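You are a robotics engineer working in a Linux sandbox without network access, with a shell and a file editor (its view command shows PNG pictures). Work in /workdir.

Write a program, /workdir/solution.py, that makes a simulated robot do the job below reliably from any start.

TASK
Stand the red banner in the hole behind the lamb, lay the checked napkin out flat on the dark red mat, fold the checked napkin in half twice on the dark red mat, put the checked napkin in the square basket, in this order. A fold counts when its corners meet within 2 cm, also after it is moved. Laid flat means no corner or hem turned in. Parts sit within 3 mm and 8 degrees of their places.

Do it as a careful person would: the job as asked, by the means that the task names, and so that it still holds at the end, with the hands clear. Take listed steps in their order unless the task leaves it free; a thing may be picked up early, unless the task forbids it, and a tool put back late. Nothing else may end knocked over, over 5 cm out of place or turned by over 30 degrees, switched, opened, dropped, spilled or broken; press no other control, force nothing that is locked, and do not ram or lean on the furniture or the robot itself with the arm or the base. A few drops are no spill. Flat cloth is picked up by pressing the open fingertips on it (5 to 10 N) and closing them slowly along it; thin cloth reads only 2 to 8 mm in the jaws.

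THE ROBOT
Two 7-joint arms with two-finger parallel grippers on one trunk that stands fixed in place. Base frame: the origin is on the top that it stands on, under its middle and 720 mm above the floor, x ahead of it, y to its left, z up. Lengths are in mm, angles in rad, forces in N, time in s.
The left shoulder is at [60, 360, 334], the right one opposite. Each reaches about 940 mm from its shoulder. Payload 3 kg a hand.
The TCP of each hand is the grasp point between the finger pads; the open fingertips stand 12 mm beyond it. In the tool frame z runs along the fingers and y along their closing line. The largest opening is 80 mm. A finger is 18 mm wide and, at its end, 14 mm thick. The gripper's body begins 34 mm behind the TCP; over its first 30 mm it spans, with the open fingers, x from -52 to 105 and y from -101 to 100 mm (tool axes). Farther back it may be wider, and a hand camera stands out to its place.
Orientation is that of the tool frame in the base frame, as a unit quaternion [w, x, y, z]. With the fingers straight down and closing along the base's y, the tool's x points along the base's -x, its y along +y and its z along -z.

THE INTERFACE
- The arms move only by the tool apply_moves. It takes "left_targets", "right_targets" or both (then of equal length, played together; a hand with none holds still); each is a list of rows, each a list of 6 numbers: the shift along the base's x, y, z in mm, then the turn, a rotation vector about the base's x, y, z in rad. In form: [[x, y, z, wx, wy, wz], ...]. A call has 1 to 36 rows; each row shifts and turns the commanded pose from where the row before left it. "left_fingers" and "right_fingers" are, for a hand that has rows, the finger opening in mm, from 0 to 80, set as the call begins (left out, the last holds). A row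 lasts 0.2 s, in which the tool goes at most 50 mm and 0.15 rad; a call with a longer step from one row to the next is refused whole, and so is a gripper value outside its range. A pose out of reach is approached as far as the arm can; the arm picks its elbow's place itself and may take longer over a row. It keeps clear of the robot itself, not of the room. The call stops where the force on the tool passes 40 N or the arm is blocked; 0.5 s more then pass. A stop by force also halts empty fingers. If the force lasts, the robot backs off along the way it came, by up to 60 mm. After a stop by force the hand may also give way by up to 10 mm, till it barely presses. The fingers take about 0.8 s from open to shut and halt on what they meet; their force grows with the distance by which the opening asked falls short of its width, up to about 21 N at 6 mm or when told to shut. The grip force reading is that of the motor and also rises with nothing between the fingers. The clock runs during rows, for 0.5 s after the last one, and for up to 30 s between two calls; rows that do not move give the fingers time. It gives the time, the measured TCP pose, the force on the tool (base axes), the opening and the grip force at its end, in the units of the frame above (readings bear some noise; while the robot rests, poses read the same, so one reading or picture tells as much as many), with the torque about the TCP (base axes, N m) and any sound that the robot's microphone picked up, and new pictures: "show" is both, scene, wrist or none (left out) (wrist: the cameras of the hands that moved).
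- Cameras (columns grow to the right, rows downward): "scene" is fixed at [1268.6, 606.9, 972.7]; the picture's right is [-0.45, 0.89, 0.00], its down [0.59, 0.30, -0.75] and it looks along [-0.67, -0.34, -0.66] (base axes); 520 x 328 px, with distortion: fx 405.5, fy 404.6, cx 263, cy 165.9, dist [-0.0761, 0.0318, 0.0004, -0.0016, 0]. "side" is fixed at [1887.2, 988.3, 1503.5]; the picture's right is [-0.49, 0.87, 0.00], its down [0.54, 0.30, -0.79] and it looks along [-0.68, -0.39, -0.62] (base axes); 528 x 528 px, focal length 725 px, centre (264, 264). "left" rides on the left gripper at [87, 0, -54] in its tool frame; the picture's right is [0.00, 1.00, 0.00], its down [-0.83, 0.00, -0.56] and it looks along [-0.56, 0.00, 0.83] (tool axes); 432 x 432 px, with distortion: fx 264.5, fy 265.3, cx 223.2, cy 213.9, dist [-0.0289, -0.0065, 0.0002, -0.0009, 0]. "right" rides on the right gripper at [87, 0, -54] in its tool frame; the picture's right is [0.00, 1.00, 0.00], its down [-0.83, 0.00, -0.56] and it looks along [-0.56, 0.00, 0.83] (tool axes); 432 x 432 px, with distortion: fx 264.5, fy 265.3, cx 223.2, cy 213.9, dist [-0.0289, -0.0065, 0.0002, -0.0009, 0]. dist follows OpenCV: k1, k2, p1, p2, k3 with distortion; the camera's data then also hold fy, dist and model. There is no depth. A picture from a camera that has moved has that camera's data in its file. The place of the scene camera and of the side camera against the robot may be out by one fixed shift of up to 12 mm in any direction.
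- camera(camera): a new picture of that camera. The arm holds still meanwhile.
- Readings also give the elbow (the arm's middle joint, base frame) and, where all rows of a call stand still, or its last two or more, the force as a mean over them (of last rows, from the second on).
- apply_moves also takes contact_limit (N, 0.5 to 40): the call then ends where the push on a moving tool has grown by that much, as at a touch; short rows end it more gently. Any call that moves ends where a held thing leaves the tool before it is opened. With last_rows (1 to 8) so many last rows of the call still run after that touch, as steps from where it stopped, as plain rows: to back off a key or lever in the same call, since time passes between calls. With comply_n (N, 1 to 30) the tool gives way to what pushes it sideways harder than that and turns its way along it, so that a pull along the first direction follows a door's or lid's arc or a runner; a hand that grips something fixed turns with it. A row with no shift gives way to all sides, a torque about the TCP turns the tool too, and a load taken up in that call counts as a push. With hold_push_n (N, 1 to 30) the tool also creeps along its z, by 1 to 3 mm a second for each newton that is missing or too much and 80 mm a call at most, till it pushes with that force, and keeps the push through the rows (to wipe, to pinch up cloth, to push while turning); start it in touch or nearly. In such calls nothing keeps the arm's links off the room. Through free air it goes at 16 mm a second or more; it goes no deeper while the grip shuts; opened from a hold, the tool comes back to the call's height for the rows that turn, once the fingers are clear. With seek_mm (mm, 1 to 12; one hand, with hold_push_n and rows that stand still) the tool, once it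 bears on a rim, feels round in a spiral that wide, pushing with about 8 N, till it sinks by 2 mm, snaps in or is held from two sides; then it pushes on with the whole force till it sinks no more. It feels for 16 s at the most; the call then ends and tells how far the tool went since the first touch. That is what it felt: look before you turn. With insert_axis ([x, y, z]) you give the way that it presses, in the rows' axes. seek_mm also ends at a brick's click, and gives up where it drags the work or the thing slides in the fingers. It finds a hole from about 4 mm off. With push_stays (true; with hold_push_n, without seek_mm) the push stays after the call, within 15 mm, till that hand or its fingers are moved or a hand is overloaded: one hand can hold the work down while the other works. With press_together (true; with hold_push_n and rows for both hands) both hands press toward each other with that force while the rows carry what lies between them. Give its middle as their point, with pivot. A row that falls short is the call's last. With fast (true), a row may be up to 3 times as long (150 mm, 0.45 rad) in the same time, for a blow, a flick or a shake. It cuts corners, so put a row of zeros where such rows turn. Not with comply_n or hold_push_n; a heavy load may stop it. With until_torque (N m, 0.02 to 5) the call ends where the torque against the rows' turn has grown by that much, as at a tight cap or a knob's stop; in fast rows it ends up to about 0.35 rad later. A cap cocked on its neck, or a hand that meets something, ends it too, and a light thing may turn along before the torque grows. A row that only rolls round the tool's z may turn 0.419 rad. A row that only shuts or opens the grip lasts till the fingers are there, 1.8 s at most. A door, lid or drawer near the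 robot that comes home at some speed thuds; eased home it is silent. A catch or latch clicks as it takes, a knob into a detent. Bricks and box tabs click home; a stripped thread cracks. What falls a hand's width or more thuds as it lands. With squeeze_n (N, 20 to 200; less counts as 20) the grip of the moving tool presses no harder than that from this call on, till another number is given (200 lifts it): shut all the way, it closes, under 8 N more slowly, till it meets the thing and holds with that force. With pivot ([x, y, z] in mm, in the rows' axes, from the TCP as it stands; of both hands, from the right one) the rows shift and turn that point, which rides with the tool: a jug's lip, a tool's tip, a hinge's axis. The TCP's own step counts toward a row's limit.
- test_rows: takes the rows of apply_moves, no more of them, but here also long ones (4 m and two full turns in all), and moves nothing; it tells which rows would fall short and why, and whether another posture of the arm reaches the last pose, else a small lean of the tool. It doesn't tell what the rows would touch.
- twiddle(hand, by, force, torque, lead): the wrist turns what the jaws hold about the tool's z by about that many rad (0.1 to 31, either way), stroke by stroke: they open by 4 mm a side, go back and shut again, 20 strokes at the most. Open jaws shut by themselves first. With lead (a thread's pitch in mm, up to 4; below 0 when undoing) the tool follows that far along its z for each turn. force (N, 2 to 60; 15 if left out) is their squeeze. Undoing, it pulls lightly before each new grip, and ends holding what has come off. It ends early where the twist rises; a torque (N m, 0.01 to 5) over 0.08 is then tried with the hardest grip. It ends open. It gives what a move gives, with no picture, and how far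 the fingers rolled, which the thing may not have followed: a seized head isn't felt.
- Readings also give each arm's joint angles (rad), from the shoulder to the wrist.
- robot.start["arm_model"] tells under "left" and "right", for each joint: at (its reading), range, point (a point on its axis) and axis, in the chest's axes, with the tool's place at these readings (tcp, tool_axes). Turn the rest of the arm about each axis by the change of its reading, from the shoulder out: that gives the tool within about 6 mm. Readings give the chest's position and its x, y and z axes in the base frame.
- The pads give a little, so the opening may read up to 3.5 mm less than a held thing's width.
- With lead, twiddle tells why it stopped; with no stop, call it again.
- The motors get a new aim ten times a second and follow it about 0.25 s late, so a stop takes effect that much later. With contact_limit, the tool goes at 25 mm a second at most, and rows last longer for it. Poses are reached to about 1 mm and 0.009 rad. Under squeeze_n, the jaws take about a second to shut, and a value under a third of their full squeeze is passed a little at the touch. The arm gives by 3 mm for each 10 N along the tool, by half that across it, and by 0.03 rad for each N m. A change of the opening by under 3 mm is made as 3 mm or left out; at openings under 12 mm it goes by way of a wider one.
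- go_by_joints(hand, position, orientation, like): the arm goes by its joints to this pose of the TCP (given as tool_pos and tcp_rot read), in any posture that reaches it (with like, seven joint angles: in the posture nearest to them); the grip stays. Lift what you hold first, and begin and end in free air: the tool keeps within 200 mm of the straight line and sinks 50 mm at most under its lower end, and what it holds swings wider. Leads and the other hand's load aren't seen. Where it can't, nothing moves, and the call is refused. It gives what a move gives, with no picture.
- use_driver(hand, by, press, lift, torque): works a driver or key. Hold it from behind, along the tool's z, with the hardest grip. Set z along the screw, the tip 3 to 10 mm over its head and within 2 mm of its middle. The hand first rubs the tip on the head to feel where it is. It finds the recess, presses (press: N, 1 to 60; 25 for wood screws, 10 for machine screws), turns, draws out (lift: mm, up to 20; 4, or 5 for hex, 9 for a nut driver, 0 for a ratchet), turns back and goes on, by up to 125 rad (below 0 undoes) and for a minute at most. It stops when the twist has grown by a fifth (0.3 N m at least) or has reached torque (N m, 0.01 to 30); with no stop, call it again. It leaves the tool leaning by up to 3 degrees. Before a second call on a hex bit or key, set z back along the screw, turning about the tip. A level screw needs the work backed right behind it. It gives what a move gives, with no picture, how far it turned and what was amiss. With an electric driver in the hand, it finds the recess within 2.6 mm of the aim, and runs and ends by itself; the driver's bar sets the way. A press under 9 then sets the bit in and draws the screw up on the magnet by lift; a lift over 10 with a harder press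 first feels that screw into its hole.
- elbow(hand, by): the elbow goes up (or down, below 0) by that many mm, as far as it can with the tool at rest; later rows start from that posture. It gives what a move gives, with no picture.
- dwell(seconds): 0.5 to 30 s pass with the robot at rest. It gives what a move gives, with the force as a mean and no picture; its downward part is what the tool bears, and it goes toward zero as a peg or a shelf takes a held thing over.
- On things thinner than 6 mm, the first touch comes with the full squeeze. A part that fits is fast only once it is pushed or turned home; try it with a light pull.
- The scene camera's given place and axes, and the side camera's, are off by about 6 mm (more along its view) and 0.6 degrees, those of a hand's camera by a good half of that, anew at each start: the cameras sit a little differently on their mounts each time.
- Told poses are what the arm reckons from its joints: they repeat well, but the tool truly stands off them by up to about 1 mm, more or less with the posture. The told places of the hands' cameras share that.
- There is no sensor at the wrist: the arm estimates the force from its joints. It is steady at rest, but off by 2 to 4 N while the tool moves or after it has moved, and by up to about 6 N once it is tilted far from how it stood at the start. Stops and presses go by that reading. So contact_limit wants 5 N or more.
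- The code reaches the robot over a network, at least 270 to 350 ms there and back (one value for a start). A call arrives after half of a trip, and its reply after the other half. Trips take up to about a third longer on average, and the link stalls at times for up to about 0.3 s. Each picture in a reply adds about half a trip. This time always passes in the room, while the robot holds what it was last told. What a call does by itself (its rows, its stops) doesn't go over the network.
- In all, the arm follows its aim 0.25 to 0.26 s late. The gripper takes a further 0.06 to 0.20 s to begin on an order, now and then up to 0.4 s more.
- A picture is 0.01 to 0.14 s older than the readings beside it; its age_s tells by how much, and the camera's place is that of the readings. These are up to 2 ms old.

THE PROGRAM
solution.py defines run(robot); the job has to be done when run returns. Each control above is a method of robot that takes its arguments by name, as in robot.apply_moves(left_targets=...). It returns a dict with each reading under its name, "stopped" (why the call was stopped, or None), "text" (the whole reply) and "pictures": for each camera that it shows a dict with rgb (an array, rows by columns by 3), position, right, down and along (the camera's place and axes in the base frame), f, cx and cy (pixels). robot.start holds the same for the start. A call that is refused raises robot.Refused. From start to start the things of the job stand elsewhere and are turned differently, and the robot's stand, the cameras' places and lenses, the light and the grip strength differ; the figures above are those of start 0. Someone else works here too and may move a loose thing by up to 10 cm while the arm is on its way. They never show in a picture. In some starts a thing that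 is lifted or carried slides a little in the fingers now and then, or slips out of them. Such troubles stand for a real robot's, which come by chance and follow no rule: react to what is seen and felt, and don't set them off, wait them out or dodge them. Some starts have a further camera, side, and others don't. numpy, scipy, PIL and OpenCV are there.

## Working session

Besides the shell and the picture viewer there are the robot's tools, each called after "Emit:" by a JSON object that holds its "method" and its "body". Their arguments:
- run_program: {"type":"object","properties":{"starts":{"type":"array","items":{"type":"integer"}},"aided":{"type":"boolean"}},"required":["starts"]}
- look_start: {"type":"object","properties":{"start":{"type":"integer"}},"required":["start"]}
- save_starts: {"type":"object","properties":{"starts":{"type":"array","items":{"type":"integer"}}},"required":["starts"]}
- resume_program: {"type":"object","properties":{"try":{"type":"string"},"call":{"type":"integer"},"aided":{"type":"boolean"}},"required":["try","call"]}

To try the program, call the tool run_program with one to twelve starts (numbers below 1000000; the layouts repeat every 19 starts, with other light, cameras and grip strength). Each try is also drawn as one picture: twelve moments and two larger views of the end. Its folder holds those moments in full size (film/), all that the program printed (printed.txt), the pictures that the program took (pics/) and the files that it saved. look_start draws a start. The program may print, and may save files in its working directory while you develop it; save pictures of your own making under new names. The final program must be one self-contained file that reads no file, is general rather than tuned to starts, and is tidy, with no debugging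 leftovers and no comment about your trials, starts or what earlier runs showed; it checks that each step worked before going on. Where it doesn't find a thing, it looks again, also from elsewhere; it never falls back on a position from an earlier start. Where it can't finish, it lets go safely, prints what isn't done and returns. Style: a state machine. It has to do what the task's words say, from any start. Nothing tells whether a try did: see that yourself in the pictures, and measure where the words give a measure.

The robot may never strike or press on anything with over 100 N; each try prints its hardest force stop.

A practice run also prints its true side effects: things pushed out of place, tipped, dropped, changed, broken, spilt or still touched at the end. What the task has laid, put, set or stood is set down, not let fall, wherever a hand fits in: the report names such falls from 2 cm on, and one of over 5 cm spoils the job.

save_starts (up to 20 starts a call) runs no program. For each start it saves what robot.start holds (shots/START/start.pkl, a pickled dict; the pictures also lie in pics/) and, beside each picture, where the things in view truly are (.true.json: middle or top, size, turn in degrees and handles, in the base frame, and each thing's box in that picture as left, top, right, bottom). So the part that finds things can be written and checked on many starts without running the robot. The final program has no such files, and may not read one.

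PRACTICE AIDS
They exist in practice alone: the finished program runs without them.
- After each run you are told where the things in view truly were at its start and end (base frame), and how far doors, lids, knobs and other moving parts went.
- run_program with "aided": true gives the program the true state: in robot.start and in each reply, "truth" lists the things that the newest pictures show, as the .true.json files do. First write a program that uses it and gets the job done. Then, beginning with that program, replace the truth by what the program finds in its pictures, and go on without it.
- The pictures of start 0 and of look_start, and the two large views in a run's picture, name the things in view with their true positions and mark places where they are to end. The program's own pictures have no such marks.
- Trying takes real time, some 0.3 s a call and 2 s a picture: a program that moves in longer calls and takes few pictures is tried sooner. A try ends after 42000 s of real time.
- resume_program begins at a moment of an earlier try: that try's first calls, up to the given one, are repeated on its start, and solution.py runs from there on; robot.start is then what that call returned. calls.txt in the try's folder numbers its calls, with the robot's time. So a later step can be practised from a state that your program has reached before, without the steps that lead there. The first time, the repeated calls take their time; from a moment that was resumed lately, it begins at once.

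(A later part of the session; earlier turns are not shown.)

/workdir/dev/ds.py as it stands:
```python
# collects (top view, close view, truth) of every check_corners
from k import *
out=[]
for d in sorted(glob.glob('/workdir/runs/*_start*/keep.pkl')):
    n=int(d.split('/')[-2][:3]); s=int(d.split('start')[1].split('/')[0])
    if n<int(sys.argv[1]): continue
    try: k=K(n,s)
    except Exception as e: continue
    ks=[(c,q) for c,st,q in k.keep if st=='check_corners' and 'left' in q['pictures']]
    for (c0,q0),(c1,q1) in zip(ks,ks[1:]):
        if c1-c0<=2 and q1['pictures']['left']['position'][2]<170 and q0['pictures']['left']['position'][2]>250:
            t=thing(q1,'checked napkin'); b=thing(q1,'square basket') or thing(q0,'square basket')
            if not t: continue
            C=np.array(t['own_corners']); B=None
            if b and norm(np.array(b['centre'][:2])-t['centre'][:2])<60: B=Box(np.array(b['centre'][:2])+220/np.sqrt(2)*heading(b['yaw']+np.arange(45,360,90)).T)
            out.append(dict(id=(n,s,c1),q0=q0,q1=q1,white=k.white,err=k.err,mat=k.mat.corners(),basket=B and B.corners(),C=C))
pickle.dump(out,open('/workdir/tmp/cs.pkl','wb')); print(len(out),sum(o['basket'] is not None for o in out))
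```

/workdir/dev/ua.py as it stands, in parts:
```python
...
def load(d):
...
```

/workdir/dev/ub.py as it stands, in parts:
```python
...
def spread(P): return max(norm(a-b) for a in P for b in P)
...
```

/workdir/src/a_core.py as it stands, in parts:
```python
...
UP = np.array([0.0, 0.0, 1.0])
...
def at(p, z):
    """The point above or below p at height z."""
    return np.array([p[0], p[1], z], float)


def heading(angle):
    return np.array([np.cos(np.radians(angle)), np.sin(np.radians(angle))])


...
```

Emit:
{"method": "run_program", "body": {"starts": [507,508,523,527,528,530,516,517,518,519,520,521], "aided": true}}

```text
start 507: the program ran to its end; ended at 615 s after 227 calls; force stops 5, the hardest at 44 N; side effects: napkin basket was pushed out of place; picture: runs/264_start507/film.png
truly, at the start (base frame, mm): plaster lamb middle [285.0, 226.0, 40.0], turned -171.0 degrees; easter banner middle [445.0, 206.0, 73.0], turned -69.0 degrees; checked napkin middle [599.0, 322.0, 11.0], its own corners [[504.0, 440.0, 1.0], [507.0, 224.0, 1.0], [690.0, 192.0, 1.0], [683.0, 427.0, 1.0]], 48% lying open; dark red mat top [447.0, -157.0, 4.0], turned -90.0 degrees; square basket top [361.0, 413.0, 5.0], turned -90.0 degrees; banner block middle [435.0, 232.0, 12.0], turned -69.0 degrees; dark red mat middle [447.0, -157.0, 2.0], turned -90.0 degrees; square basket middle [361.0, 413.0, 15.0], turned -90.0 degrees; white egg middle [546.0, 742.0, 71.0], turned 0.0 degrees; white egg middle [494.0, 794.0, 71.0], turned 0.0 degrees; dye bowl middle [290.0, 750.0, 80.0], turned 0.0 degrees; boiled egg tray middle [520.0, 820.0, 50.0], turned 90.0 degrees
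truly, at the end (base frame, mm): plaster lamb middle [286.0, 227.0, 40.0], turned -170.0 degrees; easter banner middle [355.0, 224.0, 71.0], turned -22.0 degrees; checked napkin middle [582.0, -8.0, 17.0], its own corners [[500.0, -3.0, 10.0], [480.0, -16.0, 19.0], [485.0, -16.0, 16.0], [497.0, -20.0, 10.0]], 24% lying open; dark red mat top [447.0, -157.0, 4.0], turned -90.0 degrees; square basket top [608.0, 2.0, 9.0], turned -131.0 degrees; small t-shirt middle [369.0, -584.0, 52.0], its own corners (two of the hem, then the upper outer ends) [[479.0, -559.0, 55.0], [476.0, -634.0, 49.0], [397.0, -651.0, 51.0], [400.0, -521.0, 52.0]], the middle of its top edge [480.0, -582.0, 51.0], 29% lying open; folded t-shirt middle [376.0, -582.0, 31.0], turned -89.0 degrees; banner block middle [436.0, 231.0, 12.0], turned -69.0 degrees; folded t-shirt middle [387.0, -589.0, 10.0], turned -91.0 degrees; square basket middle [608.0, 2.0, 19.0], turned -131.0 degrees; dark red mat middle [447.0, -157.0, 2.0], turned -90.0 degrees
pat_corners: stopped in row 3 (left hand): the force on the tool passed its limit at 40 N (the readings are from after the stop)
pat_corners: stopped in row 5 (left hand): the force on the tool passed its limit at 42 N (the readings are from after the stop)
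nip_corners: stopped in row 4 (left hand): the force on the tool passed its limit at 44 N (the readings are from after the stop)
pat_corners: stopped in row 3 (left hand): the force on the tool passed its limit at 40 N (the readings are from after the stop)
nip_corners: stopped in row 4 (left hand): the force on the tool passed its limit at 42 N (the readings are from after the stop)
Not done: put the napkin in the basket.
Not done: put the basket back in its place.
seek plan [0.48] fetc [0.74] spre [0.99] tidy [0.99] fold [0.52/4,9] fold [0.27/25(-9,-15,0)(-16,-17,0)(-11,-23,2)] nip_ [0.25/12 g9] brin lay_ Ur [0.21/20 g18] nip_ [0.22/14 g15] nip_ [0.24/18 g12] pat_ [0.24/21 g10] nip_ Ul [0.24/25 g9] pat_ [0.24/25 g11] nip_ [0.24/26 g7] pat_ [0.24/26 g8] nip_ [0.24/26 g7] pat_ [0.24/26 g12] nip_ [0.24/25 g14] t=614 real 946

start 508: the program ran to its end; ended at 689 s after 234 calls; force stops 0; side effects: napkin basket was pushed out of place; picture: runs/264_start508/film.png
truly, at the start (base frame, mm): plaster lamb middle [251.0, 217.0, 40.0], turned -159.0 degrees; easter banner middle [406.0, 202.0, 73.0], turned -100.0 degrees; checked napkin middle [599.0, 322.0, 11.0], its own corners [[504.0, 440.0, 1.0], [507.0, 224.0, 1.0], [690.0, 192.0, 1.0], [683.0, 427.0, 1.0]], 48% lying open; dark red mat top [420.0, -154.0, 4.0], turned -91.0 degrees; square basket top [361.0, 413.0, 5.0], turned -90.0 degrees; square basket middle [361.0, 413.0, 15.0], turned -90.0 degrees; white egg middle [546.0, 742.0, 71.0], turned 0.0 degrees; white egg middle [494.0, 794.0, 71.0], turned 0.0 degrees; banner block middle [411.0, 229.0, 12.0], turned -100.0 degrees; dye bowl middle [290.0, 750.0, 80.0], turned 0.0 degrees; dark red mat middle [420.0, -154.0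, 2.0], turned -91.0 degrees; boiled egg tray middle [520.0, 820.0, 50.0], turned 90.0 degrees; white egg middle [546.0, 846.0, 71.0], turned 0.0 degrees
truly, at the end (base frame, mm): plaster lamb middle [251.0, 217.0, 40.0], turned -159.0 degrees; easter banner middle [315.0, 218.0, 71.0], turned -35.0 degrees; checked napkin middle [575.0, 27.0, 15.0], its own corners [[484.0, 35.0, 10.0], [475.0, 40.0, 19.0], [479.0, 27.0, 11.0], [479.0, 23.0, 10.0]], 26% lying open; dark red mat top [420.0, -154.0, 4.0], turned -91.0 degrees; square basket top [600.0, 29.0, 9.0], turned -134.0 degrees; small t-shirt middle [369.0, -584.0, 52.0], its own corners (two of the hem, then the upper outer ends) [[479.0, -559.0, 55.0], [476.0, -634.0, 49.0], [397.0, -651.0, 51.0], [400.0, -521.0, 52.0]], the middle of its top edge [480.0, -582.0, 51.0], 29% lying open; folded t-shirt middle [376.0, -582.0, 31.0], turned -89.0 degrees; banner block middle [409.0, 229.0, 12.0], turned -99.0 degrees; folded t-shirt middle [387.0, -589.0, 10.0], turned -91.0 degrees; square basket middle [600.0, 29.0, 19.0], turned -134.0 degrees
Not done: put the napkin in the basket.
Not done: put the basket back in its place.
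seek plan [0.48] fetc [0.76] spre [1.00] tidy [1.00] fold [0.52/4,8] fold [0.27/22(-6,-9,0)(-11,-18,2)(-8,-16,4)] nip_ [0.26/8 g7] brin lay_ Ur [0.26/11 g11] pat_ [0.26/16 g17] nip_ [0.25/8 g2] pat_ [0.26/11 g14] nip_ [0.26/7 g6] pat_ Ul [0.26/10 g12] nip_ [0.26/4 g5] pat_ [0.27/8 g8] nip_ [0.26/12 g7] pat_ [0.26/12 g7] nip_ [0.25/17 g8] pat_ [0.26/13 g7] nip_ [0.26/20 g18] t=689 real 1156

start 523: the program ran to its end; ended at 616 s after 215 calls; force stops 0; side effects: napkin basket was pushed out of place; picture: runs/264_start523/film.png
truly, at the start (base frame, mm): plaster lamb middle [241.0, 214.0, 40.0], turned 162.0 degrees; easter banner middle [447.0, 212.0, 73.0], turned -98.0 degrees; checked napkin middle [599.0, 322.0, 11.0], its own corners [[504.0, 440.0, 1.0], [507.0, 224.0, 1.0], [690.0, 192.0, 1.0], [683.0, 427.0, 1.0]], 48% lying open; dark red mat top [405.0, -152.0, 4.0], turned -91.0 degrees; square basket top [361.0, 413.0, 5.0], turned -90.0 degrees; banner block middle [451.0, 239.0, 12.0], turned -98.0 degrees; square basket middle [361.0, 413.0, 15.0], turned -90.0 degrees; white egg middle [546.0, 742.0, 71.0], turned 0.0 degrees; dark red mat middle [405.0, -152.0, 2.0], turned -91.0 degrees; white egg middle [494.0, 794.0, 71.0], turned 0.0 degrees; dye bowl middle [290.0, 750.0, 80.0], turned 0.0 degrees
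truly, at the end (base frame, mm): plaster lamb middle [241.0, 214.0, 40.0], turned 162.0 degrees; easter banner middle [306.0, 185.0, 71.0], turned -35.0 degrees; checked napkin middle [576.0, 26.0, 14.0], its own corners [[488.0, 34.0, 10.0], [481.0, 47.0, 29.0], [473.0, 25.0, 21.0], [485.0, 26.0, 10.0]], 27% lying open; dark red mat top [405.0, -152.0, 4.0], turned -91.0 degrees; square basket top [607.0, 15.0, 9.0], turned -141.0 degrees; small t-shirt middle [369.0, -584.0, 52.0], its own corners (two of the hem, then the upper outer ends) [[479.0, -559.0, 55.0], [476.0, -634.0, 49.0], [397.0, -651.0, 51.0], [400.0, -521.0, 52.0]], the middle of its top edge [480.0, -582.0, 51.0], 29% lying open; folded t-shirt middle [376.0, -582.0, 31.0], turned -89.0 degrees; banner block middle [452.0, 238.0, 12.0], turned -98.0 degrees; folded t-shirt middle [387.0, -589.0, 10.0], turned -91.0 degrees; square basket middle [607.0, 15.0, 19.0], turned -141.0 degrees
Not done: put the napkin in the basket.
Not done: make the napkin's corners meet.
Not done: put the basket back in its place.
seek plan [0.48] fetc [0.74] spre [0.99] tidy [0.98] fold [0.53/11,12] fold Ur [0.28/29(-9,-12,0)(-18,-23,2)(-6,-23,3)] nip_ [0.27/13 g11] brin lay_ [0.26/12 g13] pat_ [0.27/21 g22] nip_ [0.25/17 g15] pat_ [0.26/18 g14] nip_ [0.26/25 g20] nip_ [0.26/23 g20] nip_ Ul [0.27/28 g20] nip_ [0.27/42 g28] nip_ [0.27/29 g26] t=615 real 1063

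start 527: the program ran to its end; ended at 660 s after 231 calls; force stops 0; side effects: napkin basket was pushed out of place; picture: runs/264_start527/film.png
truly, at the start (base frame, mm): plaster lamb middle [251.0, 217.0, 40.0], turned -159.0 degrees; easter banner middle [406.0, 202.0, 73.0], turned -100.0 degrees; checked napkin middle [599.0, 322.0, 11.0], its own corners [[504.0, 440.0, 1.0], [507.0, 224.0, 1.0], [690.0, 192.0, 1.0], [683.0, 427.0, 1.0]], 48% lying open; dark red mat top [420.0, -154.0, 4.0], turned -91.0 degrees; square basket top [361.0, 413.0, 5.0], turned -90.0 degrees; dark red mat middle [420.0, -154.0, 2.0], turned -91.0 degrees; square basket middle [361.0, 413.0, 15.0], turned -90.0 degrees; white egg middle [546.0, 742.0, 71.0], turned 0.0 degrees; white egg middle [494.0, 794.0, 71.0], turned 0.0 degrees; dye bowl middle [290.0, 750.0, 80.0], turned 0.0 degrees; banner block middle [411.0, 229.0, 12.0], turned -100.0 degrees
truly, at the end (base frame, mm): plaster lamb middle [251.0, 217.0, 40.0], turned -159.0 degrees; easter banner middle [315.0, 218.0, 71.0], turned -35.0 degrees; checked napkin middle [574.0, 25.0, 18.0], its own corners [[492.0, 31.0, 15.0], [475.0, 25.0, 15.0], [480.0, 21.0, 10.0], [489.0, 27.0, 10.0]], 24% lying open; dark red mat top [420.0, -154.0, 4.0], turned -91.0 degrees; square basket top [598.0, 27.0, 9.0], turned -134.0 degrees; small t-shirt middle [369.0, -584.0, 52.0], its own corners (two of the hem, then the upper outer ends) [[479.0, -559.0, 55.0], [476.0, -634.0, 49.0], [397.0, -651.0, 51.0], [400.0, -521.0, 52.0]], the middle of its top edge [480.0, -582.0, 51.0], 29% lying open; folded t-shirt middle [376.0, -582.0, 31.0], turned -89.0 degrees; banner block middle [409.0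, 228.0, 12.0], turned -99.0 degrees; folded t-shirt middle [387.0, -589.0, 10.0], turned -91.0 degrees; square basket middle [598.0, 27.0, 19.0], turned -134.0 degrees
Not done: put the napkin in the basket.
Not done: put the basket back in its place.
seek plan [0.48] fetc [0.74] spre [1.00] tidy [0.99] fold [0.53/7,9] fold [0.27/21(-10,-3,0)(-13,-12,0)(-8,-19,2)] nip_ [0.26/8 g4] brin lay_ Ur [0.23/6 g4] pat_ [0.24/15 g14] nip_ [0.23/7 g13] pat_ [0.24/19 g9] nip_ [0.23/17 g16] pat_ Ul [0.24/20 g9] nip_ [0.24/11 g8] pat_ [0.24/15 g9] nip_ [0.23/18 g11] pat_ [0.24/19 g10] nip_ [0.25/16 g4] pat_ [0.25/21 g8] nip_ [0.24/18 g2] t=660 real 1086

start 528: the program ran to its end; ended at 612 s after 213 calls; force stops 0; side effects: napkin basket was pushed out of place; picture: runs/264_start528/film.png
truly, at the start (base frame, mm): plaster lamb middle [286.0, 211.0, 40.0], turned -159.0 degrees; easter banner middle [460.0, 209.0, 73.0], turned -105.0 degrees; checked napkin middle [599.0, 322.0, 11.0], its own corners [[504.0, 440.0, 1.0], [507.0, 224.0, 1.0], [690.0, 192.0, 1.0], [683.0, 427.0, 1.0]], 48% lying open; dark red mat top [432.0, -155.0, 4.0], turned -90.0 degrees; square basket top [361.0, 413.0, 5.0], turned -90.0 degrees; square basket middle [361.0, 413.0, 15.0], turned -90.0 degrees; banner block middle [467.0, 235.0, 12.0], turned -105.0 degrees; white egg middle [546.0, 742.0, 71.0], turned 0.0 degrees; dark red mat middle [432.0, -155.0, 2.0], turned -90.0 degrees; white egg middle [494.0, 794.0, 71.0], turned 0.0 degrees; dye bowl middle [290.0, 750.0, 80.0], turned 0.0 degrees; boiled egg tray middle [520.0, 820.0, 50.0], turned 90.0 degrees
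truly, at the end (base frame, mm): plaster lamb middle [285.0, 211.0, 40.0], turned -159.0 degrees; easter banner middle [352.0, 216.0, 71.0], turned -26.0 degrees; checked napkin middle [576.0, 31.0, 16.0], its own corners [[488.0, 51.0, 10.0], [489.0, 22.0, 16.0], [477.0, 45.0, 22.0], [487.0, 35.0, 10.0]], 26% lying open; dark red mat top [432.0, -155.0, 4.0], turned -90.0 degrees; square basket top [597.0, 26.0, 9.0], turned -133.0 degrees; small t-shirt middle [369.0, -584.0, 52.0], its own corners (two of the hem, then the upper outer ends) [[479.0, -559.0, 55.0], [476.0, -634.0, 49.0], [397.0, -651.0, 51.0], [400.0, -521.0, 52.0]], the middle of its top edge [480.0, -582.0, 51.0], 29% lying open; banner block middle [467.0, 235.0, 12.0], turned -105.0 degrees; folded t-shirt middle [376.0, -582.0, 31.0], turned -89.0 degrees; folded t-shirt middle [387.0, -589.0, 10.0], turned -91.0 degrees; square basket middle [597.0, 26.0, 19.0], turned -133.0 degrees; dark red mat middle [432.0, -155.0, 2.0], turned -90.0 degrees
Not done: put the napkin in the basket.
Not done: make the napkin's corners meet.
Not done: put the basket back in its place.
seek plan [0.48] fetc [0.77] spre [0.99] tidy [0.99] fold [0.52/5,9] fold Ur [0.27/22(-10,-17,0)(-17,-11,0)(-11,-18,2)] nip_ [0.26/12 g10] brin lay_ [0.24/22 g25] nip_ [0.24/19 g23] nip_ [0.25/21 g21] pat_ [0.26/17 g14] nip_ Ul [0.26/30 g20] nip_ [0.25/24 g20] pat_ [0.26/24 g12] nip_ [0.25/24 g8] pat_ [0.26/20 g6] nip_ [0.26/30 g21] t=612 real 1096

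start 530: the program ran to its end; ended at 660 s after 229 calls; force stops 1, the hardest at 78 N; side effects: napkin basket was pushed out of place; picture: runs/264_start530/film.png
truly, at the start (base frame, mm): plaster lamb middle [267.0, 217.0, 40.0], turned -179.0 degrees; easter banner middle [392.0, 206.0, 73.0], turned -73.0 degrees; checked napkin middle [599.0, 322.0, 11.0], its own corners [[504.0, 440.0, 1.0], [507.0, 224.0, 1.0], [690.0, 192.0, 1.0], [683.0, 427.0, 1.0]], 48% lying open; dark red mat top [424.0, -152.0, 4.0], turned -92.0 degrees; square basket top [361.0, 413.0, 5.0], turned -90.0 degrees; square basket middle [361.0, 413.0, 15.0], turned -90.0 degrees; white egg middle [546.0, 742.0, 71.0], turned 0.0 degrees; white egg middle [494.0, 794.0, 71.0], turned 0.0 degrees; dye bowl middle [290.0, 750.0, 80.0], turned 0.0 degrees; dark red mat middle [424.0, -152.0, 2.0], turned -92.0 degrees; banner block middle [383.0, 232.0, 12.0], turned -73.0 degrees; boiled egg tray middle [520.0, 820.0, 50.0], turned 90.0 degrees; white egg middle [546.0, 846.0, 71.0], turned 0.0 degrees
truly, at the end (base frame, mm): plaster lamb middle [267.0, 217.0, 40.0], turned -179.0 degrees; easter banner middle [336.0, 205.0, 71.0], turned -25.0 degrees; checked napkin middle [586.0, 31.0, 17.0], its own corners [[503.0, 18.0, 10.0], [481.0, 20.0, 13.0], [490.0, 25.0, 16.0], [500.0, 16.0, 10.0]], 26% lying open; dark red mat top [424.0, -152.0, 4.0], turned -92.0 degrees; square basket top [601.0, 26.0, 9.0], turned -134.0 degrees; small t-shirt middle [369.0, -584.0, 52.0], its own corners (two of the hem, then the upper outer ends) [[479.0, -559.0, 55.0], [476.0, -634.0, 49.0], [397.0, -651.0, 51.0], [400.0, -521.0, 52.0]], the middle of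 its top edge [480.0, -582.0, 51.0], 29% lying open; folded t-shirt middle [376.0, -582.0, 31.0], turned -89.0 degrees; folded t-shirt middle [387.0, -589.0, 10.0], turned -91.0 degrees; banner block middle [383.0, 232.0, 12.0], turned -73.0 degrees; square basket middle [601.0, 26.0, 19.0], turned -134.0 degrees
Not done: put the napkin in the basket.
Not done: put the basket back in its place.
seek plan [0.48] fetc [0.74] spre [0.99] tidy [0.97] fold [0.51/11,11] fold [0.27/25(-8,-17,0)(-13,-21,2)(-5,-21,3)] nip_ [0.26/9 g7] brin lay_ [0.25/14 g10] pat_ [0.25/8 g12] nip_ [0.24/12 g17] pat_ [0.26/14 g13] nip_ [0.25/5 g7] pat_ Ul [0.26/10 g7] nip_ [0.25/13 g6] pat_ [0.26/16 g9] nip_ [0.26/10 g6] pat_ [0.26/13 g6] nip_ [0.25/18 g7] pat_ [0.26/18 g8] nip_ [0.26/22 g3] t=660 real 1012

start 516: the program ran to its end; ended at 736 s after 255 calls; force stops 1, the hardest at 40 N; side effects: napkin basket was pushed out of place; picture: runs/264_start516/film.png
truly, at the start (base frame, mm): plaster lamb middle [225.0, 224.0, 40.0], turned 161.0 degrees; easter banner middle [430.0, 217.0, 73.0], turned -98.0 degrees; checked napkin middle [599.0, 322.0, 11.0], its own corners [[504.0, 440.0, 1.0], [507.0, 224.0, 1.0], [690.0, 192.0, 1.0], [683.0, 427.0, 1.0]], 48% lying open; dark red mat top [419.0, -157.0, 4.0], turned -89.0 degrees; square basket top [361.0, 413.0, 5.0], turned -90.0 degrees; square basket middle [361.0, 413.0, 15.0], turned -90.0 degrees; dark red mat middle [419.0, -157.0, 2.0], turned -89.0 degrees; white egg middle [546.0, 742.0, 71.0], turned 0.0 degrees; banner block middle [433.0, 244.0, 12.0], turned -98.0 degrees; dye bowl middle [290.0, 750.0, 80.0], turned 0.0 degrees; white egg middle [494.0, 794.0, 71.0], turned 0.0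 degrees; boiled egg tray middle [520.0, 820.0, 50.0], turned 90.0 degrees; white egg middle [546.0, 846.0, 71.0], turned 0.0 degrees
truly, at the end (base frame, mm): plaster lamb middle [225.0, 225.0, 40.0], turned 161.0 degrees; easter banner middle [290.0, 195.0, 71.0], turned -35.0 degrees; checked napkin middle [574.0, 25.0, 16.0], its own corners [[492.0, 21.0, 10.0], [489.0, 24.0, 10.0], [475.0, 24.0, 18.0], [487.0, 17.0, 10.0]], 26% lying open; dark red mat top [419.0, -157.0, 4.0], turned -89.0 degrees; square basket top [597.0, 30.0, 9.0], turned -134.0 degrees; small t-shirt middle [369.0, -584.0, 52.0], its own corners (two of the hem, then the upper outer ends) [[479.0, -559.0, 55.0], [476.0, -634.0, 49.0], [397.0, -651.0, 51.0], [400.0, -521.0, 52.0]], the middle of its top edge [480.0, -582.0, 51.0], 29% lying open; folded t-shirt middle [376.0, -582.0, 31.0], turned -89.0 degrees; banner block middle [433.0, 244.0, 12.0], turned -98.0 degrees; folded t-shirt middle [387.0, -589.0, 10.0], turned -91.0 degrees; square basket middle [597.0, 30.0, 19.0], turned -134.0 degrees; dark red mat middle [419.0, -157.0, 2.0], turned -89.0 degrees
bring_basket: stopped in row 11 (left hand): the held thing left the tool
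bring_basket: stopped in row 19 (left hand): the held thing left the tool
Not done: put the napkin in the basket.
Not done: put the basket back in its place.
seek plan [0.48] fetc [0.74] spre Ul [0.98] smoo Ul [1.00] tidy [1.00] fold [0.53/5,10] fold Ur [0.28/18(-6,-15,1)(-8,-16,1)(-2,-15,4)] nip_ [0.27/13 g12] brin [0.27/13 g12] brin [0.27/13 g11] brin lay_ [0.24/18 g17] nip_ [0.24/15 g16] nip_ [0.23/12 g14] pat_ [0.24/23 g13] nip_ [0.24/17 g13] pat_ Ul [0.25/12 g12] nip_ [0.25/15 g11] pat_ [0.26/14 g8] nip_ [0.26/17 g10] pat_ [0.26/15 g9] nip_ [0.26/19 g8] t=736 real 1169

start 517: the program ran to its end; ended at 642 s after 230 calls; force stops 3, the hardest at 46 N; side effects: napkin basket was pushed out of place; picture: runs/264_start517/film.png
truly, at the start (base frame, mm): plaster lamb middle [275.0, 246.0, 40.0], turned 169.0 degrees; easter banner middle [432.0, 209.0, 73.0], turned -103.0 degrees; checked napkin middle [599.0, 322.0, 11.0], its own corners [[504.0, 440.0, 1.0], [507.0, 224.0, 1.0], [690.0, 192.0, 1.0], [683.0, 427.0, 1.0]], 48% lying open; dark red mat top [438.0, -153.0, 4.0], turned -91.0 degrees; square basket top [361.0, 413.0, 5.0], turned -90.0 degrees; dark red mat middle [438.0, -153.0, 2.0], turned -91.0 degrees; banner block middle [438.0, 236.0, 12.0], turned -103.0 degrees; square basket middle [361.0, 413.0, 15.0], turned -90.0 degrees; white egg middle [546.0, 742.0, 71.0], turned 0.0 degrees; white egg middle [494.0, 794.0, 71.0], turned 0.0 degrees; dye bowl middle [290.0, 750.0, 80.0], turned 0.0 degrees
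truly, at the end (base frame, mm): plaster lamb middle [275.0, 246.0, 40.0], turned 169.0 degrees; easter banner middle [344.0, 227.0, 71.0], turned -24.0 degrees; checked napkin middle [604.0, 20.0, 16.0], its own corners [[516.0, 19.0, 13.0], [503.0, 9.0, 11.0], [508.0, 9.0, 11.0], [510.0, 8.0, 10.0]], 26% lying open; dark red mat top [438.0, -153.0, 4.0], turned -91.0 degrees; square basket top [616.0, 16.0, 9.0], turned -135.0 degrees; small t-shirt middle [369.0, -584.0, 52.0], its own corners (two of the hem, then the upper outer ends) [[479.0, -559.0, 55.0], [476.0, -634.0, 49.0], [397.0, -651.0, 51.0], [400.0, -521.0, 52.0]], the middle of its top edge [480.0, -582.0, 51.0], 29% lying open; folded t-shirt middle [376.0, -582.0, 31.0], turned -89.0 degrees; banner block middle [437.0, 236.0, 12.0], turned -102.0 degrees; folded t-shirt middle [387.0, -589.0, 10.0], turned -91.0 degrees; square basket middle [616.0, 16.0, 19.0], turned -135.0 degrees; dark red mat middle [438.0, -153.0, 2.0], turned -91.0 degrees
nip_corners: stopped in row 4 (left hand): the force on the tool passed its limit at 40 N (the readings are from after the stop)
nip_corners: stopped in row 4 (left hand): the force on the tool passed its limit at 44 N (the readings are from after the stop)
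nip_corners: stopped in row 4 (left hand): the force on the tool passed its limit at 46 N (the readings are from after the stop)
Not done: put the napkin in the basket.
Not done: put the basket back in its place.
seek plan [0.48] fetc [0.75] spre [0.99] tidy [0.99] fold [0.53/5,11] fold Ur [0.27/26(-9,-15,0)(-14,-21,3)(-8,-22,4)] nip_ [0.26/9 g5] brin lay_ [0.25/8 g12] pat_ [0.26/29 g27] nip_ [0.25/13 g19] pat_ [0.25/20 g8] nip_ Ul [0.25/11 g11] pat_ [0.25/17 g6] nip_ [0.25/11 g11] pat_ [0.25/17 g7] nip_ [0.26/17 g8] pat_ [0.26/16 g8] nip_ [0.26/17 g8] pat_ [0.26/17 g8] nip_ [0.26/17 g7] t=642 real 952

start 518: the program ran to its end; ended at 668 s after 230 calls; force stops 1, the hardest at 40 N; side effects: napkin basket was pushed out of place; picture: runs/264_start518/film.png
truly, at the start (base frame, mm): plaster lamb middle [269.0, 225.0, 40.0], turned 163.0 degrees; easter banner middle [439.0, 226.0, 73.0], turned -88.0 degrees; checked napkin middle [599.0, 322.0, 11.0], its own corners [[504.0, 440.0, 1.0], [507.0, 224.0, 1.0], [690.0, 192.0, 1.0], [683.0, 427.0, 1.0]], 48% lying open; dark red mat top [398.0, -149.0, 4.0], turned -90.0 degrees; square basket top [361.0, 413.0, 5.0], turned -90.0 degrees; dark red mat middle [398.0, -149.0, 2.0], turned -90.0 degrees; square basket middle [361.0, 413.0, 15.0], turned -90.0 degrees; banner block middle [438.0, 254.0, 12.0], turned -88.0 degrees; white egg middle [546.0, 742.0, 71.0], turned 0.0 degrees; white egg middle [494.0, 794.0, 71.0], turned 0.0 degrees; dye bowl middle [290.0, 750.0, 80.0], turned 0.0 degrees
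truly, at the end (base frame, mm): plaster lamb middle [269.0, 226.0, 40.0], turned 164.0 degrees; easter banner middle [334.0, 197.0, 71.0], turned -36.0 degrees; checked napkin middle [572.0, 12.0, 19.0], its own corners [[495.0, 37.0, 10.0], [464.0, 20.0, 10.0], [484.0, 38.0, 10.0], [494.0, 23.0, 10.0]], 24% lying open; dark red mat top [398.0, -149.0, 4.0], turned -90.0 degrees; square basket top [603.0, 26.0, 9.0], turned -135.0 degrees; small t-shirt middle [369.0, -584.0, 52.0], its own corners (two of the hem, then the upper outer ends) [[479.0, -559.0, 55.0], [476.0, -634.0, 49.0], [397.0, -651.0, 51.0], [400.0, -521.0, 52.0]], the middle of its top edge [480.0, -582.0, 51.0], 29% lying open; folded t-shirt middle [376.0, -582.0, 31.0], turned -89.0 degrees; banner block middle [437.0, 253.0, 12.0], turned -87.0 degrees; folded t-shirt middle [387.0, -589.0, 10.0], turned -91.0 degrees; square basket middle [603.0, 26.0, 19.0], turned -135.0 degrees
nip_corners: stopped in row 3 (left hand): the force on the tool passed its limit at 40 N (the readings are from after the stop)
Not done: put the napkin in the basket.
Not done: put the basket back in its place.
seek plan [0.48] fetc [0.75] spre [1.00] tidy [1.00] fold [0.53/6,10] fold Ur [0.28/21(-6,-16,0)(-11,-15,0)(-6,-20,4)] nip_ [0.27/11 g13] brin lay_ [0.20/12 g7] pat_ [0.21/13 g15] nip_ [0.20/9 g5] pat_ [0.21/10 g6] nip_ Ul [0.21/9 g7] pat_ [0.21/14 g16] nip_ [0.21/19 g16] pat_ [0.22/15 g6] nip_ [0.22/30 g15] pat_ [0.24/24 g28] nip_ [0.23/21 g21] nip_ [0.24/35 g12] t=668 real 1100

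start 519: the program ran to its end; ended at 739 s after 256 calls; force stops 1, the hardest at 48 N; side effects: napkin basket was pushed out of place; picture: runs/264_start519/film.png
truly, at the start (base frame, mm): plaster lamb middle [268.0, 437.0, 40.0], turned 177.0 degrees; easter banner middle [476.0, 413.0, 73.0], turned -57.0 degrees; checked napkin middle [599.0, 522.0, 11.0], its own corners [[504.0, 640.0, 1.0], [507.0, 424.0, 1.0], [690.0, 392.0, 1.0], [683.0, 627.0, 1.0]], 48% lying open; dark red mat top [394.0, 46.0, 4.0], turned -91.0 degrees; square basket top [361.0, 613.0, 5.0], turned -90.0 degrees; banner block middle [462.0, 436.0, 12.0], turned -57.0 degrees; square basket middle [361.0, 613.0, 15.0], turned -90.0 degrees; dark red mat middle [394.0, 46.0, 2.0], turned -91.0 degrees
truly, at the end (base frame, mm): plaster lamb middle [268.0, 437.0, 40.0], turned 177.0 degrees; easter banner middle [340.0, 440.0, 71.0], turned 13.0 degrees; checked napkin middle [592.0, 44.0, 17.0], its own corners [[505.0, 61.0, 10.0], [493.0, 74.0, 10.0], [503.0, 61.0, 11.0], [507.0, 54.0, 11.0]], 25% lying open; dark red mat top [394.0, 46.0, 4.0], turned -91.0 degrees; square basket top [608.0, 51.0, 9.0], turned -134.0 degrees; small t-shirt middle [369.0, -384.0, 52.0], its own corners (two of the hem, then the upper outer ends) [[479.0, -362.0, 54.0], [476.0, -435.0, 49.0], [397.0, -451.0, 51.0], [400.0, -322.0, 52.0]], the middle of its top edge [480.0, -383.0, 49.0], 28% lying open; folded t-shirt middle [376.0, -382.0, 31.0], turned -89.0 degrees; folded t-shirt middle [387.0, -389.0, 10.0], turned -91.0 degrees; banner block middle [461.0, 436.0, 12.0], turned -57.0 degrees; square basket middle [608.0, 51.0, 19.0], turned -134.0 degrees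; dark red mat middle [394.0, 46.0, 2.0], turned -91.0 degrees
bring_basket: stopped in row 9 (left hand): the held thing left the tool
bring_basket: stopped in row 9 (left hand): the held thing left the tool
nip_corners: stopped in row 4 (left hand): the force on the tool passed its limit at 48 N (the readings are from after the stop)
Not done: put the napkin in the basket.
Not done: put the basket back in its place.
seek plan [0.48] fetc [0.77] spre [1.00] tidy [1.00] fold [0.52/4,9] fold Ul [0.27/19(-5,-18,0)(-8,-17,1)(-3,-10,3)] nip_ [0.27/10 g7] brin [0.27/10 g8] brin [0.27/10 g7] brin lay_ [0.23/12 g8] pat_ [0.24/16 g7] nip_ [0.24/13 g6] pat_ [0.25/16 g8] nip_ Ul [0.24/15 g4] pat_ [0.25/18 g7] nip_ [0.24/18 g11] pat_ [0.25/17 g7] nip_ [0.25/17 g8] pat_ [0.25/17 g7] nip_ [0.25/17 g12] pat_ [0.25/17 g6] nip_ [0.25/24 g8] t=739 real 1212

start 520: the program ran to its end; ended at 572 s after 209 calls; force stops 5, the hardest at 47 N; side effects: napkin basket was pushed out of place; picture: runs/264_start520/film.png
truly, at the start (base frame, mm): plaster lamb middle [273.0, 198.0, 40.0], turned 173.0 degrees; easter banner middle [403.0, 216.0, 73.0], turned -95.0 degrees; checked napkin middle [599.0, 322.0, 11.0], its own corners [[504.0, 440.0, 1.0], [507.0, 224.0, 1.0], [690.0, 192.0, 1.0], [683.0, 427.0, 1.0]], 48% lying open; dark red mat top [402.0, -154.0, 4.0], turned -90.0 degrees; square basket top [361.0, 413.0, 5.0], turned -90.0 degrees; square basket middle [361.0, 413.0, 15.0], turned -90.0 degrees; white egg middle [546.0, 742.0, 71.0], turned 0.0 degrees; banner block middle [405.0, 243.0, 12.0], turned -95.0 degrees; white egg middle [494.0, 794.0, 71.0], turned 0.0 degrees; dye bowl middle [290.0, 750.0, 80.0], turned 0.0 degrees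; boiled egg tray middle [520.0, 820.0, 50.0], turned 90.0 degrees; white egg middle [546.0, 846.0, 71.0], turned 0.0 degrees; dark red mat middle [402.0, -154.0, 2.0], turned -90.0 degrees
truly, at the end (base frame, mm): plaster lamb middle [273.0, 198.0, 40.0], turned 173.0 degrees; easter banner middle [339.0, 175.0, 71.0], turned -40.0 degrees; checked napkin middle [599.0, 6.0, 18.0], its own corners [[509.0, 18.0, 10.0], [523.0, 19.0, 13.0], [513.0, 11.0, 10.0], [514.0, 9.0, 10.0]], 24% lying open; dark red mat top [402.0, -154.0, 4.0], turned -90.0 degrees; square basket top [613.0, 5.0, 9.0], turned -132.0 degrees; small t-shirt middle [369.0, -584.0, 52.0], its own corners (two of the hem, then the upper outer ends) [[479.0, -559.0, 55.0], [476.0, -634.0, 49.0], [397.0, -651.0, 51.0], [400.0, -521.0, 52.0]], the middle of its top edge [480.0, -582.0, 51.0], 29% lying open; folded t-shirt middle [376.0, -582.0, 31.0], turned -89.0 degrees; banner block middle [405.0, 243.0, 12.0], turned -95.0 degrees; folded t-shirt middle [387.0, -589.0, 10.0], turned -91.0 degrees; square basket middle [613.0, 5.0, 19.0], turned -132.0 degrees
nip_corners: stopped in row 2 (left hand): the force on the tool passed its limit at 40 N (the readings are from after the stop)
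nip_corners: stopped in row 5 (left hand): the force on the tool passed its limit at 47 N (the readings are from after the stop)
nip_corners: stopped in row 5 (left hand): the force on the tool passed its limit at 42 N (the readings are from after the stop)
nip_corners: stopped in row 4 (left hand): the force on the tool passed its limit at 46 N (the readings are from after the stop)
nip_corners: stopped in row 5 (left hand): the force on the tool passed its limit at 44 N (the readings are from after the stop)
Not done: put the napkin in the basket.
Not done: make the napkin's corners meet.
Not done: put the basket back in its place.
seek plan [0.48] fetc [0.73] spre [1.00] tidy [1.00] fold [0.53/5,10] fold [0.27/23(-7,-17,0)(-14,-18,2)(-7,-17,4)] nip_ [0.26/7 g6] brin lay_ Ur [0.23/12 g3] pat_ [0.24/13 g11] nip_ [0.24/11 g10] pat_ [0.24/14 g28] nip_ Ul [0.23/17 g15] nip_ [0.23/17 g16] nip_ [0.24/18 g16] nip_ [0.24/16 g18] nip_ [0.24/14 g20] t=571 real 888

start 521: the program ran to its end; ended at 646 s after 228 calls; force stops 0; side effects: napkin basket was pushed out of place; picture: runs/264_start521/film.png
truly, at the start (base frame, mm): plaster lamb middle [288.0, 199.0, 40.0], turned 172.0 degrees; easter banner middle [464.0, 207.0, 73.0], turned -57.0 degrees; checked napkin middle [599.0, 322.0, 11.0], its own corners [[504.0, 440.0, 1.0], [507.0, 224.0, 1.0], [690.0, 192.0, 1.0], [683.0, 427.0, 1.0]], 48% lying open; dark red mat top [413.0, -155.0, 4.0], turned -89.0 degrees; square basket top [361.0, 413.0, 5.0], turned -90.0 degrees; square basket middle [361.0, 413.0, 15.0], turned -90.0 degrees; banner block middle [449.0, 230.0, 12.0], turned -57.0 degrees; white egg middle [546.0, 742.0, 71.0], turned 0.0 degrees; dark red mat middle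 [413.0, -155.0, 2.0], turned -89.0 degrees; white egg middle [494.0, 794.0, 71.0], turned 0.0 degrees; dye bowl middle [290.0, 750.0, 80.0], turned 0.0 degrees
truly, at the end (base frame, mm): plaster lamb middle [288.0, 199.0, 40.0], turned 173.0 degrees; easter banner middle [357.0, 182.0, 71.0], turned -26.0 degrees; checked napkin middle [583.0, 18.0, 19.0], its own corners [[489.0, 26.0, 14.0], [485.0, 4.0, 15.0], [487.0, 9.0, 16.0], [497.0, 12.0, 10.0]], 25% lying open; dark red mat top [413.0, -155.0, 4.0], turned -89.0 degrees; square basket top [607.0, 23.0, 9.0], turned -138.0 degrees; small t-shirt middle [369.0, -584.0, 52.0], its own corners (two of the hem, then the upper outer ends) [[479.0, -559.0, 55.0], [476.0, -634.0, 49.0], [397.0, -651.0, 51.0], [400.0, -521.0, 52.0]], the middle of its top edge [480.0, -582.0, 51.0], 29% lying open; folded t-shirt middle [376.0, -582.0, 31.0], turned -89.0 degrees; banner block middle [450.0, 229.0, 12.0], turned -57.0 degrees; folded t-shirt middle [387.0, -589.0, 10.0], turned -91.0 degrees; square basket middle [607.0, 23.0, 19.0], turned -138.0 degrees
Not done: put the napkin in the basket.
Not done: make the napkin's corners meet.
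Not done: put the basket back in its place.
seek plan [0.48] fetc [0.76] spre [1.00] tidy [1.00] fold [0.51/7,10] fold [0.26/26(-7,-21,0)(-16,-16,1)(-13,-23,4)] nip_ [0.25/13 g8] brin lay_ Ur [0.23/15 g15] pat_ [0.23/14 g8] nip_ [0.23/16 g8] pat_ [0.24/15 g7] nip_ Ul [0.23/18 g12] pat_ [0.24/17 g6] nip_ [0.25/16 g8] pat_ [0.25/15 g6] nip_ [0.24/23 g14] pat_ [0.24/17 g13] nip_ [0.25/17 g18] nip_ [0.25/22 g23] t=646 real 1062
```

```bash
cd /workdir/dev && cp ../tmp/cs.pkl ../tmp/cs_old.pkl && python3 ds.py 264 && cat > uf.py <<'E'
from ub import *
from itertools import groupby
R=[r for r in map(prep,pickle.load(open('/workdir/tmp/cs.pkl','rb'))) if r and r['B']]
T={}
for r in R:
    C=r['C']; r['Q']=spread(C); M=np.array([at(heading(r['course']),0),at(heading(r['course']+90),0),UP]); r['L']=C@M.T; r['S']=np.ptp(r['L'],axis=0); r['M']=M
for key,g in groupby(R,key=lambda r:r['id'][:2]):
    g=list(g); txt=open('/workdir/runs/%03d_start%d/log.txt'%key).read(); L=txt.split('\n')
    for i,(a,b) in enumerate(zip(g,g[1:])):
        v=[tuple(l.split()[1:3]) for l in L if l.startswith('VAR') and a['id'][2]<=int(l.split()[-1])<b['id'][2]]
        calls=[l for l in L if l.startswith('  #') and a['id'][2]<int(l.split()[0][1:])<b['id'][2]]
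        stop=any('limit' in l for l in calls)
        d=(b['C']-a['C'])@a['M'].T
        T.setdefault(v[0] if v else ('pat',),[]).append((a['Q'],b['Q'],*a['S'],*b['S'],stop,i,*d[[0,3,2,1],0]))
for k,v in sorted(T.items()):
    v=np.array(v); ok=v[v[:,8]==0]; w=ok[ok[:,3]>13]
    print(k,len(v),'stops',int(v[:,8].sum()),'Q',ok[:,:2].mean(0),'S',ok[:,2:5].mean(0),ok[:,5:8].mean(0),'ahead move',ok[:,10:].mean(0),'| wide',[('%d>%d'%tuple(x[:2])) for x in w])
E
python3 uf.py; grep -B7 -A2 "78 N" ../runs/264_start530/log.txt | cut -c1-170; grep -B5 "limit" ../runs/264_start507/log.txt | cut -c1-130 | head -24
```

```text
155 139
('10', '-0.4') 12 stops 2 Q [18.7 21.9] S [13.2 14.   3.9] [14.7 15.3  8.8] ahead move [ 0.2 -0.2  0.4  1.8] | wide ['25>26', '23>21', '17>22', '28>42', '14>18', '20>29']
('10', '0.2') 12 stops 3 Q [16.4 15.7] S [ 9.6 12.   4.2] [10.8  6.5  9.8] ahead move [2.1 0.5 3.  3. ] | wide ['16>7', '20>17', '21>18', '19>20']
('10', '0.8') 12 stops 1 Q [17.9 16.7] S [ 8.8 14.9  4.1] [10.1 10.3 10.7] ahead move [0.5 0.4 0.8 2.2] | wide ['29>12', '24>22', '18>16', '29>23']
('5', '-0.4') 12 stops 2 Q [15.6 17.2] S [ 9.9 11.4  2.8] [11.2 11.9  6.5] ahead move [1.6 2.  2.8 3.3] | wide ['19>14', '17>24', '14>7', '16>29']
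('5', '0.2') 12 stops 0 Q [17.4 17.1] S [10.7 14.4  3.8] [10.5 12.7  7. ] ahead move [1.3 2.1 2.5 2.6] | wide ['21>24', '17>15', '20>11', '16>17', '22>28', '19>11', '24>23']
('5', '0.8') 12 stops 5 Q [21.2 18.1] S [11.4 17.9  7. ] [10.2 12.4 11. ] ahead move [4.2 5.4 5.4 3.3] | wide ['22>16', '42>28', '19>16', '21>19']
('pat',) 55 stops 3 Q [14.3 16.2] S [9.6 8.  8.1] [10.6 12.2  2.6] ahead move [0.5 1.6 1.9 2.3] | wide ['29>23', '23>16', '16>19', '23>24', '23>20']
  #31 t100 l [423.3, -136.0, 326.7] F[-3, 0, 0] w80.0 j0.7 
  #32 t107 l [546.5, -133.1, 279.8] F[1, -1, 0] w80.0 j0.3 
   seen share 0.702 box [254. 304.] sides [(298, 6, 89, 3), (194, 24, 79, 4), (282, 32, 83, -14), (231, 9, 90, -8)] corners [[587.0, -291.0], [623.0, 6.0], [429.0, -2.0],
== spread_napkin after call 32
  #33 t112 l [588.7, -8.9, 200.1] F[-1, 0, 0] w47.0 j0.5 
  #34 t116 r [554.6, -275.8, 199.9] F[-1, -1, 2] w47.0 j-0.1 
  #35 t118 l [588.7, -8.4, 51.2] F[-2, -1, 0] w47.0 j0.4 | r [554.3, -275.6, 50.4] F[0, 0, 1] w47.0 j-0.0 
  #36 t121 l [588.7, -8.1, 16.8] F[-2, 0, 2] w47.0 j0.3 | r [555.6, -276.9, 17.6] F[0, 1, 2] w47.0 j-0.0 stopped in row 13 (right hand): the force on the tool passed its 
  #37 t125 l [588.7, -8.1, 17.1] F[-1, 0, 1] w1.9 j0.3 | r [555.5, -276.9, 17.8] F[0, 1, 1] w1.9 j-0.0 
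  #38 t126 l [588.3, -8.1, 33.7] F[-2, 0, 0] w1.9 j0.4 | r [555.6, -276.7, 34.3] F[1, 1, 0] w1.9 j-0.0 
  #172 t503 l [547.0, 2.9, 68.7] F[-1, -2, -2] w79.6 j0.3 
   seen share 0.233 box [157. 149.] sides [(141, 8, 85, 2), (155, 7, 85, 5), (144, 8, 88, 6), (146, 6, 76, -3)] corners [[591.0, -
== pat_corners after call 172
  #173 t506 l [547.0, 2.7, 68.5] F[-1, -2, -2] w79.6 j0.3 
  #174 t508 l [494.9, 3.5, 57.7] F[1, -2, -2] w0.0 j0.3 
  #175 t509 l [493.7, 3.4, 45.8] F[0, -1, -2] w0.9 j0.3 stopped in row 3 (left hand): the force on the tool passed its limit at 40
--
  #190 t540 l [542.3, -4.5, 69.5] F[-1, -1, -1] w80.1 j0.2 
   seen share 0.232 box [150. 156.] sides [(160, 4, 84, 8), (143, 8, 87, 5), (143, 6, 79, -4), (150, 10, 83, 1)] corners [[691.0, 
== pat_corners after call 190
  #191 t543 l [542.2, -4.1, 69.7] F[0, -2, -1] w80.1 j0.2 
  #192 t545 l [488.7, -4.7, 57.2] F[1, -3, 0] w0.0 j0.2 
  #193 t546 l [490.2, -4.7, 46.0] F[0, -1, 4] w0.0 j0.2 stopped in row 5 (left hand): the force on the tool passed its limit at 42
--
   seen share 0.233 box [151. 156.] sides [(155, 6, 84, 7), (144, 9, 87, 5), (144, 6, 80, -3), (144, 6, 83, 2)] corners [[684.0, -
== nip_corners after call 199
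VAR 5 0.8 199
  #200 t560 l [542.9, -5.2, 68.1] F[-1, -3, -4] w79.9 j0.2 
  #201 t563 l [503.7, 7.5, 53.4] F[0, -2, -3] w29.5 j0.0 
  #202 t564 l [504.8, 6.5, 45.2] F[1, -2, -1] w29.5 j0.0 stopped in row 4 (left hand): the force on the tool passed its limit at 4
--
  #208 t576 l [540.0, -4.4, 69.9] F[-1, -1, -2] w79.6 j0.1 
   seen share 0.233 box [150. 157.] sides [(161, 4, 84, 7), (144, 9, 86, 5), (144, 6, 78, -3), (149, 9, 84, 2)] corners [[691.0, -
== pat_corners after call 208
```

```bash
cd /workdir && for f in runs/264_*/log.txt; do awk -v f=${f:14:3} '/^==/{s=$2; v=""} /^VAR/{v=$2" "$3} /limit/{print f,s,v,$1,$3,$4,$5,$6,$10}' $f; done; grep -h "square basket" runs/264_start507/log.txt runs/264_start520/log.txt runs/264_start517/log.txt | cut -c1-80; grep -h -A12 "== tidy_top" runs/264_*/log.txt | grep -c limit; grep -h -B3 "== fold_once" runs/264_*/log.txt | grep " nap " | cut -c1-110
```

```text
507 pat_corners  #175 l [493.7, 3.4, 45.8] w0.9
507 pat_corners  #193 l [490.2, -4.7, 46.0] w0.0
507 nip_corners 5 0.8 #202 l [504.8, 6.5, 45.2] w29.5
507 pat_corners  #211 l [487.4, -5.6, 45.9] w0.2
507 nip_corners 10 0.2 #220 l [511.8, -2.7, 44.8] w38.1
516 nip_corners 10 -0.4 #186 l [511.9, 22.8, 21.8] w3.8
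517 nip_corners 5 0.8 #193 l [512.4, 17.7, 44.6] w36.3
517 nip_corners 10 0.2 #208 l [518.1, 15.5, 43.5] w45.5
517 nip_corners 5 -0.4 #223 l [513.2, 14.4, 43.7] w35.6
518 nip_corners 5 0.8 #223 l [505.0, 26.4, 45.9] w43.3
519 nip_corners 5 0.8 #219 l [505.1, 59.0, 45.1] w31.0
520 nip_corners 10 -0.4 #164 l [522.4, 29.4, 22.3] w3.1
520 nip_corners 5 0.8 #175 l [517.8, 29.4, 44.5] w46.1
520 nip_corners 10 0.2 #184 l [522.3, 28.4, 43.7] w55.9
520 nip_corners 5 -0.4 #193 l [518.5, 20.4, 44.7] w44.9
520 nip_corners 10 0.8 #202 l [524.6, 16.7, 44.0] w51.9
530 spread_napkin  #36 l [588.7, -8.1, 16.8] w47.0
      square basket [361.0, 413.0, 15.0] -90.0 0 [0.0, 30.0]
      square basket [611.0, 18.0, 19.0] -137.0 0 [4.0, 34.0]
      square basket [610.0, 10.0, 19.0] -134.0 0 [4.0, 34.0]
      square basket [609.0, 2.0, 19.0] -131.0 0 [4.0, 34.0]
      square basket [361.0, 413.0, 15.0] -90.0 0 [0.0, 30.0]
      square basket [614.0, 24.0, 19.0] -136.0 0 [4.0, 34.0]
      square basket [613.0, 14.0, 19.0] -134.0 0 [4.0, 34.0]
      square basket [612.0, 7.0, 19.0] -133.0 0 [4.0, 34.0]
      square basket [361.0, 413.0, 15.0] -90.0 0 [0.0, 30.0]
      square basket [615.0, 20.0, 19.0] -137.0 0 [4.0, 34.0]
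      square basket [615.0, 16.0, 19.0] -135.0 0 [4.0, 34.0]
0
      nap 626,52,5 334,42,5 333,-253,5 627,-247,5 top12 open0.99 d01,23,03,12,02,13=[292, 294, 299, 295, 423, 
      nap 626,54,5 332,47,5 331,-253,5 626,-246,5 top11 open1.00 d01,23,03,12,02,13=[294, 295, 300, 300, 426, 
      nap 638,56,5 340,40,6 344,-256,5 640,-246,5 top11 open1.00 d01,23,03,12,02,13=[298, 296, 302, 296, 429, 
      nap 627,54,5 332,40,6 337,-259,5 631,-246,5 top11 open0.99 d01,23,03,12,02,13=[295, 294, 300, 299, 427, 
      nap 619,52,5 325,26,6 344,-272,5 634,-247,5 top11 open1.00 d01,23,03,12,02,13=[295, 291, 299, 299, 425, 
      nap 616,119,5 321,110,6 324,-189,5 618,-181,5 top12 open1.00 d01,23,03,12,02,13=[295, 294, 300, 299, 424
      nap 627,53,5 333,42,5 333,-255,5 624,-248,5 top11 open1.00 d01,23,03,12,02,13=[294, 291, 301, 297, 426, 
      nap 630,53,5 335,42,5 335,-254,5 626,-248,5 top13 open1.00 d01,23,03,12,02,13=[295, 291, 301, 296, 426, 
      nap 626,54,5 337,34,5 337,-258,5 628,-248,5 top12 open0.98 d01,23,03,12,02,13=[290, 291, 302, 292, 425, 
      nap 625,55,5 336,37,5 335,-255,5 629,-246,5 top11 open0.99 d01,23,03,12,02,13=[290, 294, 301, 292, 424, 
      nap 627,53,5 329,40,5 337,-258,6 626,-247,5 top12 open0.99 d01,23,03,12,02,13=[298, 289, 300, 298, 425, 
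      nap 628,53,5 346,35,5 335,-254,5 626,-247,5 top16 open0.97 d01,23,03,12,02,13=[283, 291, 300, 289, 424, 
```

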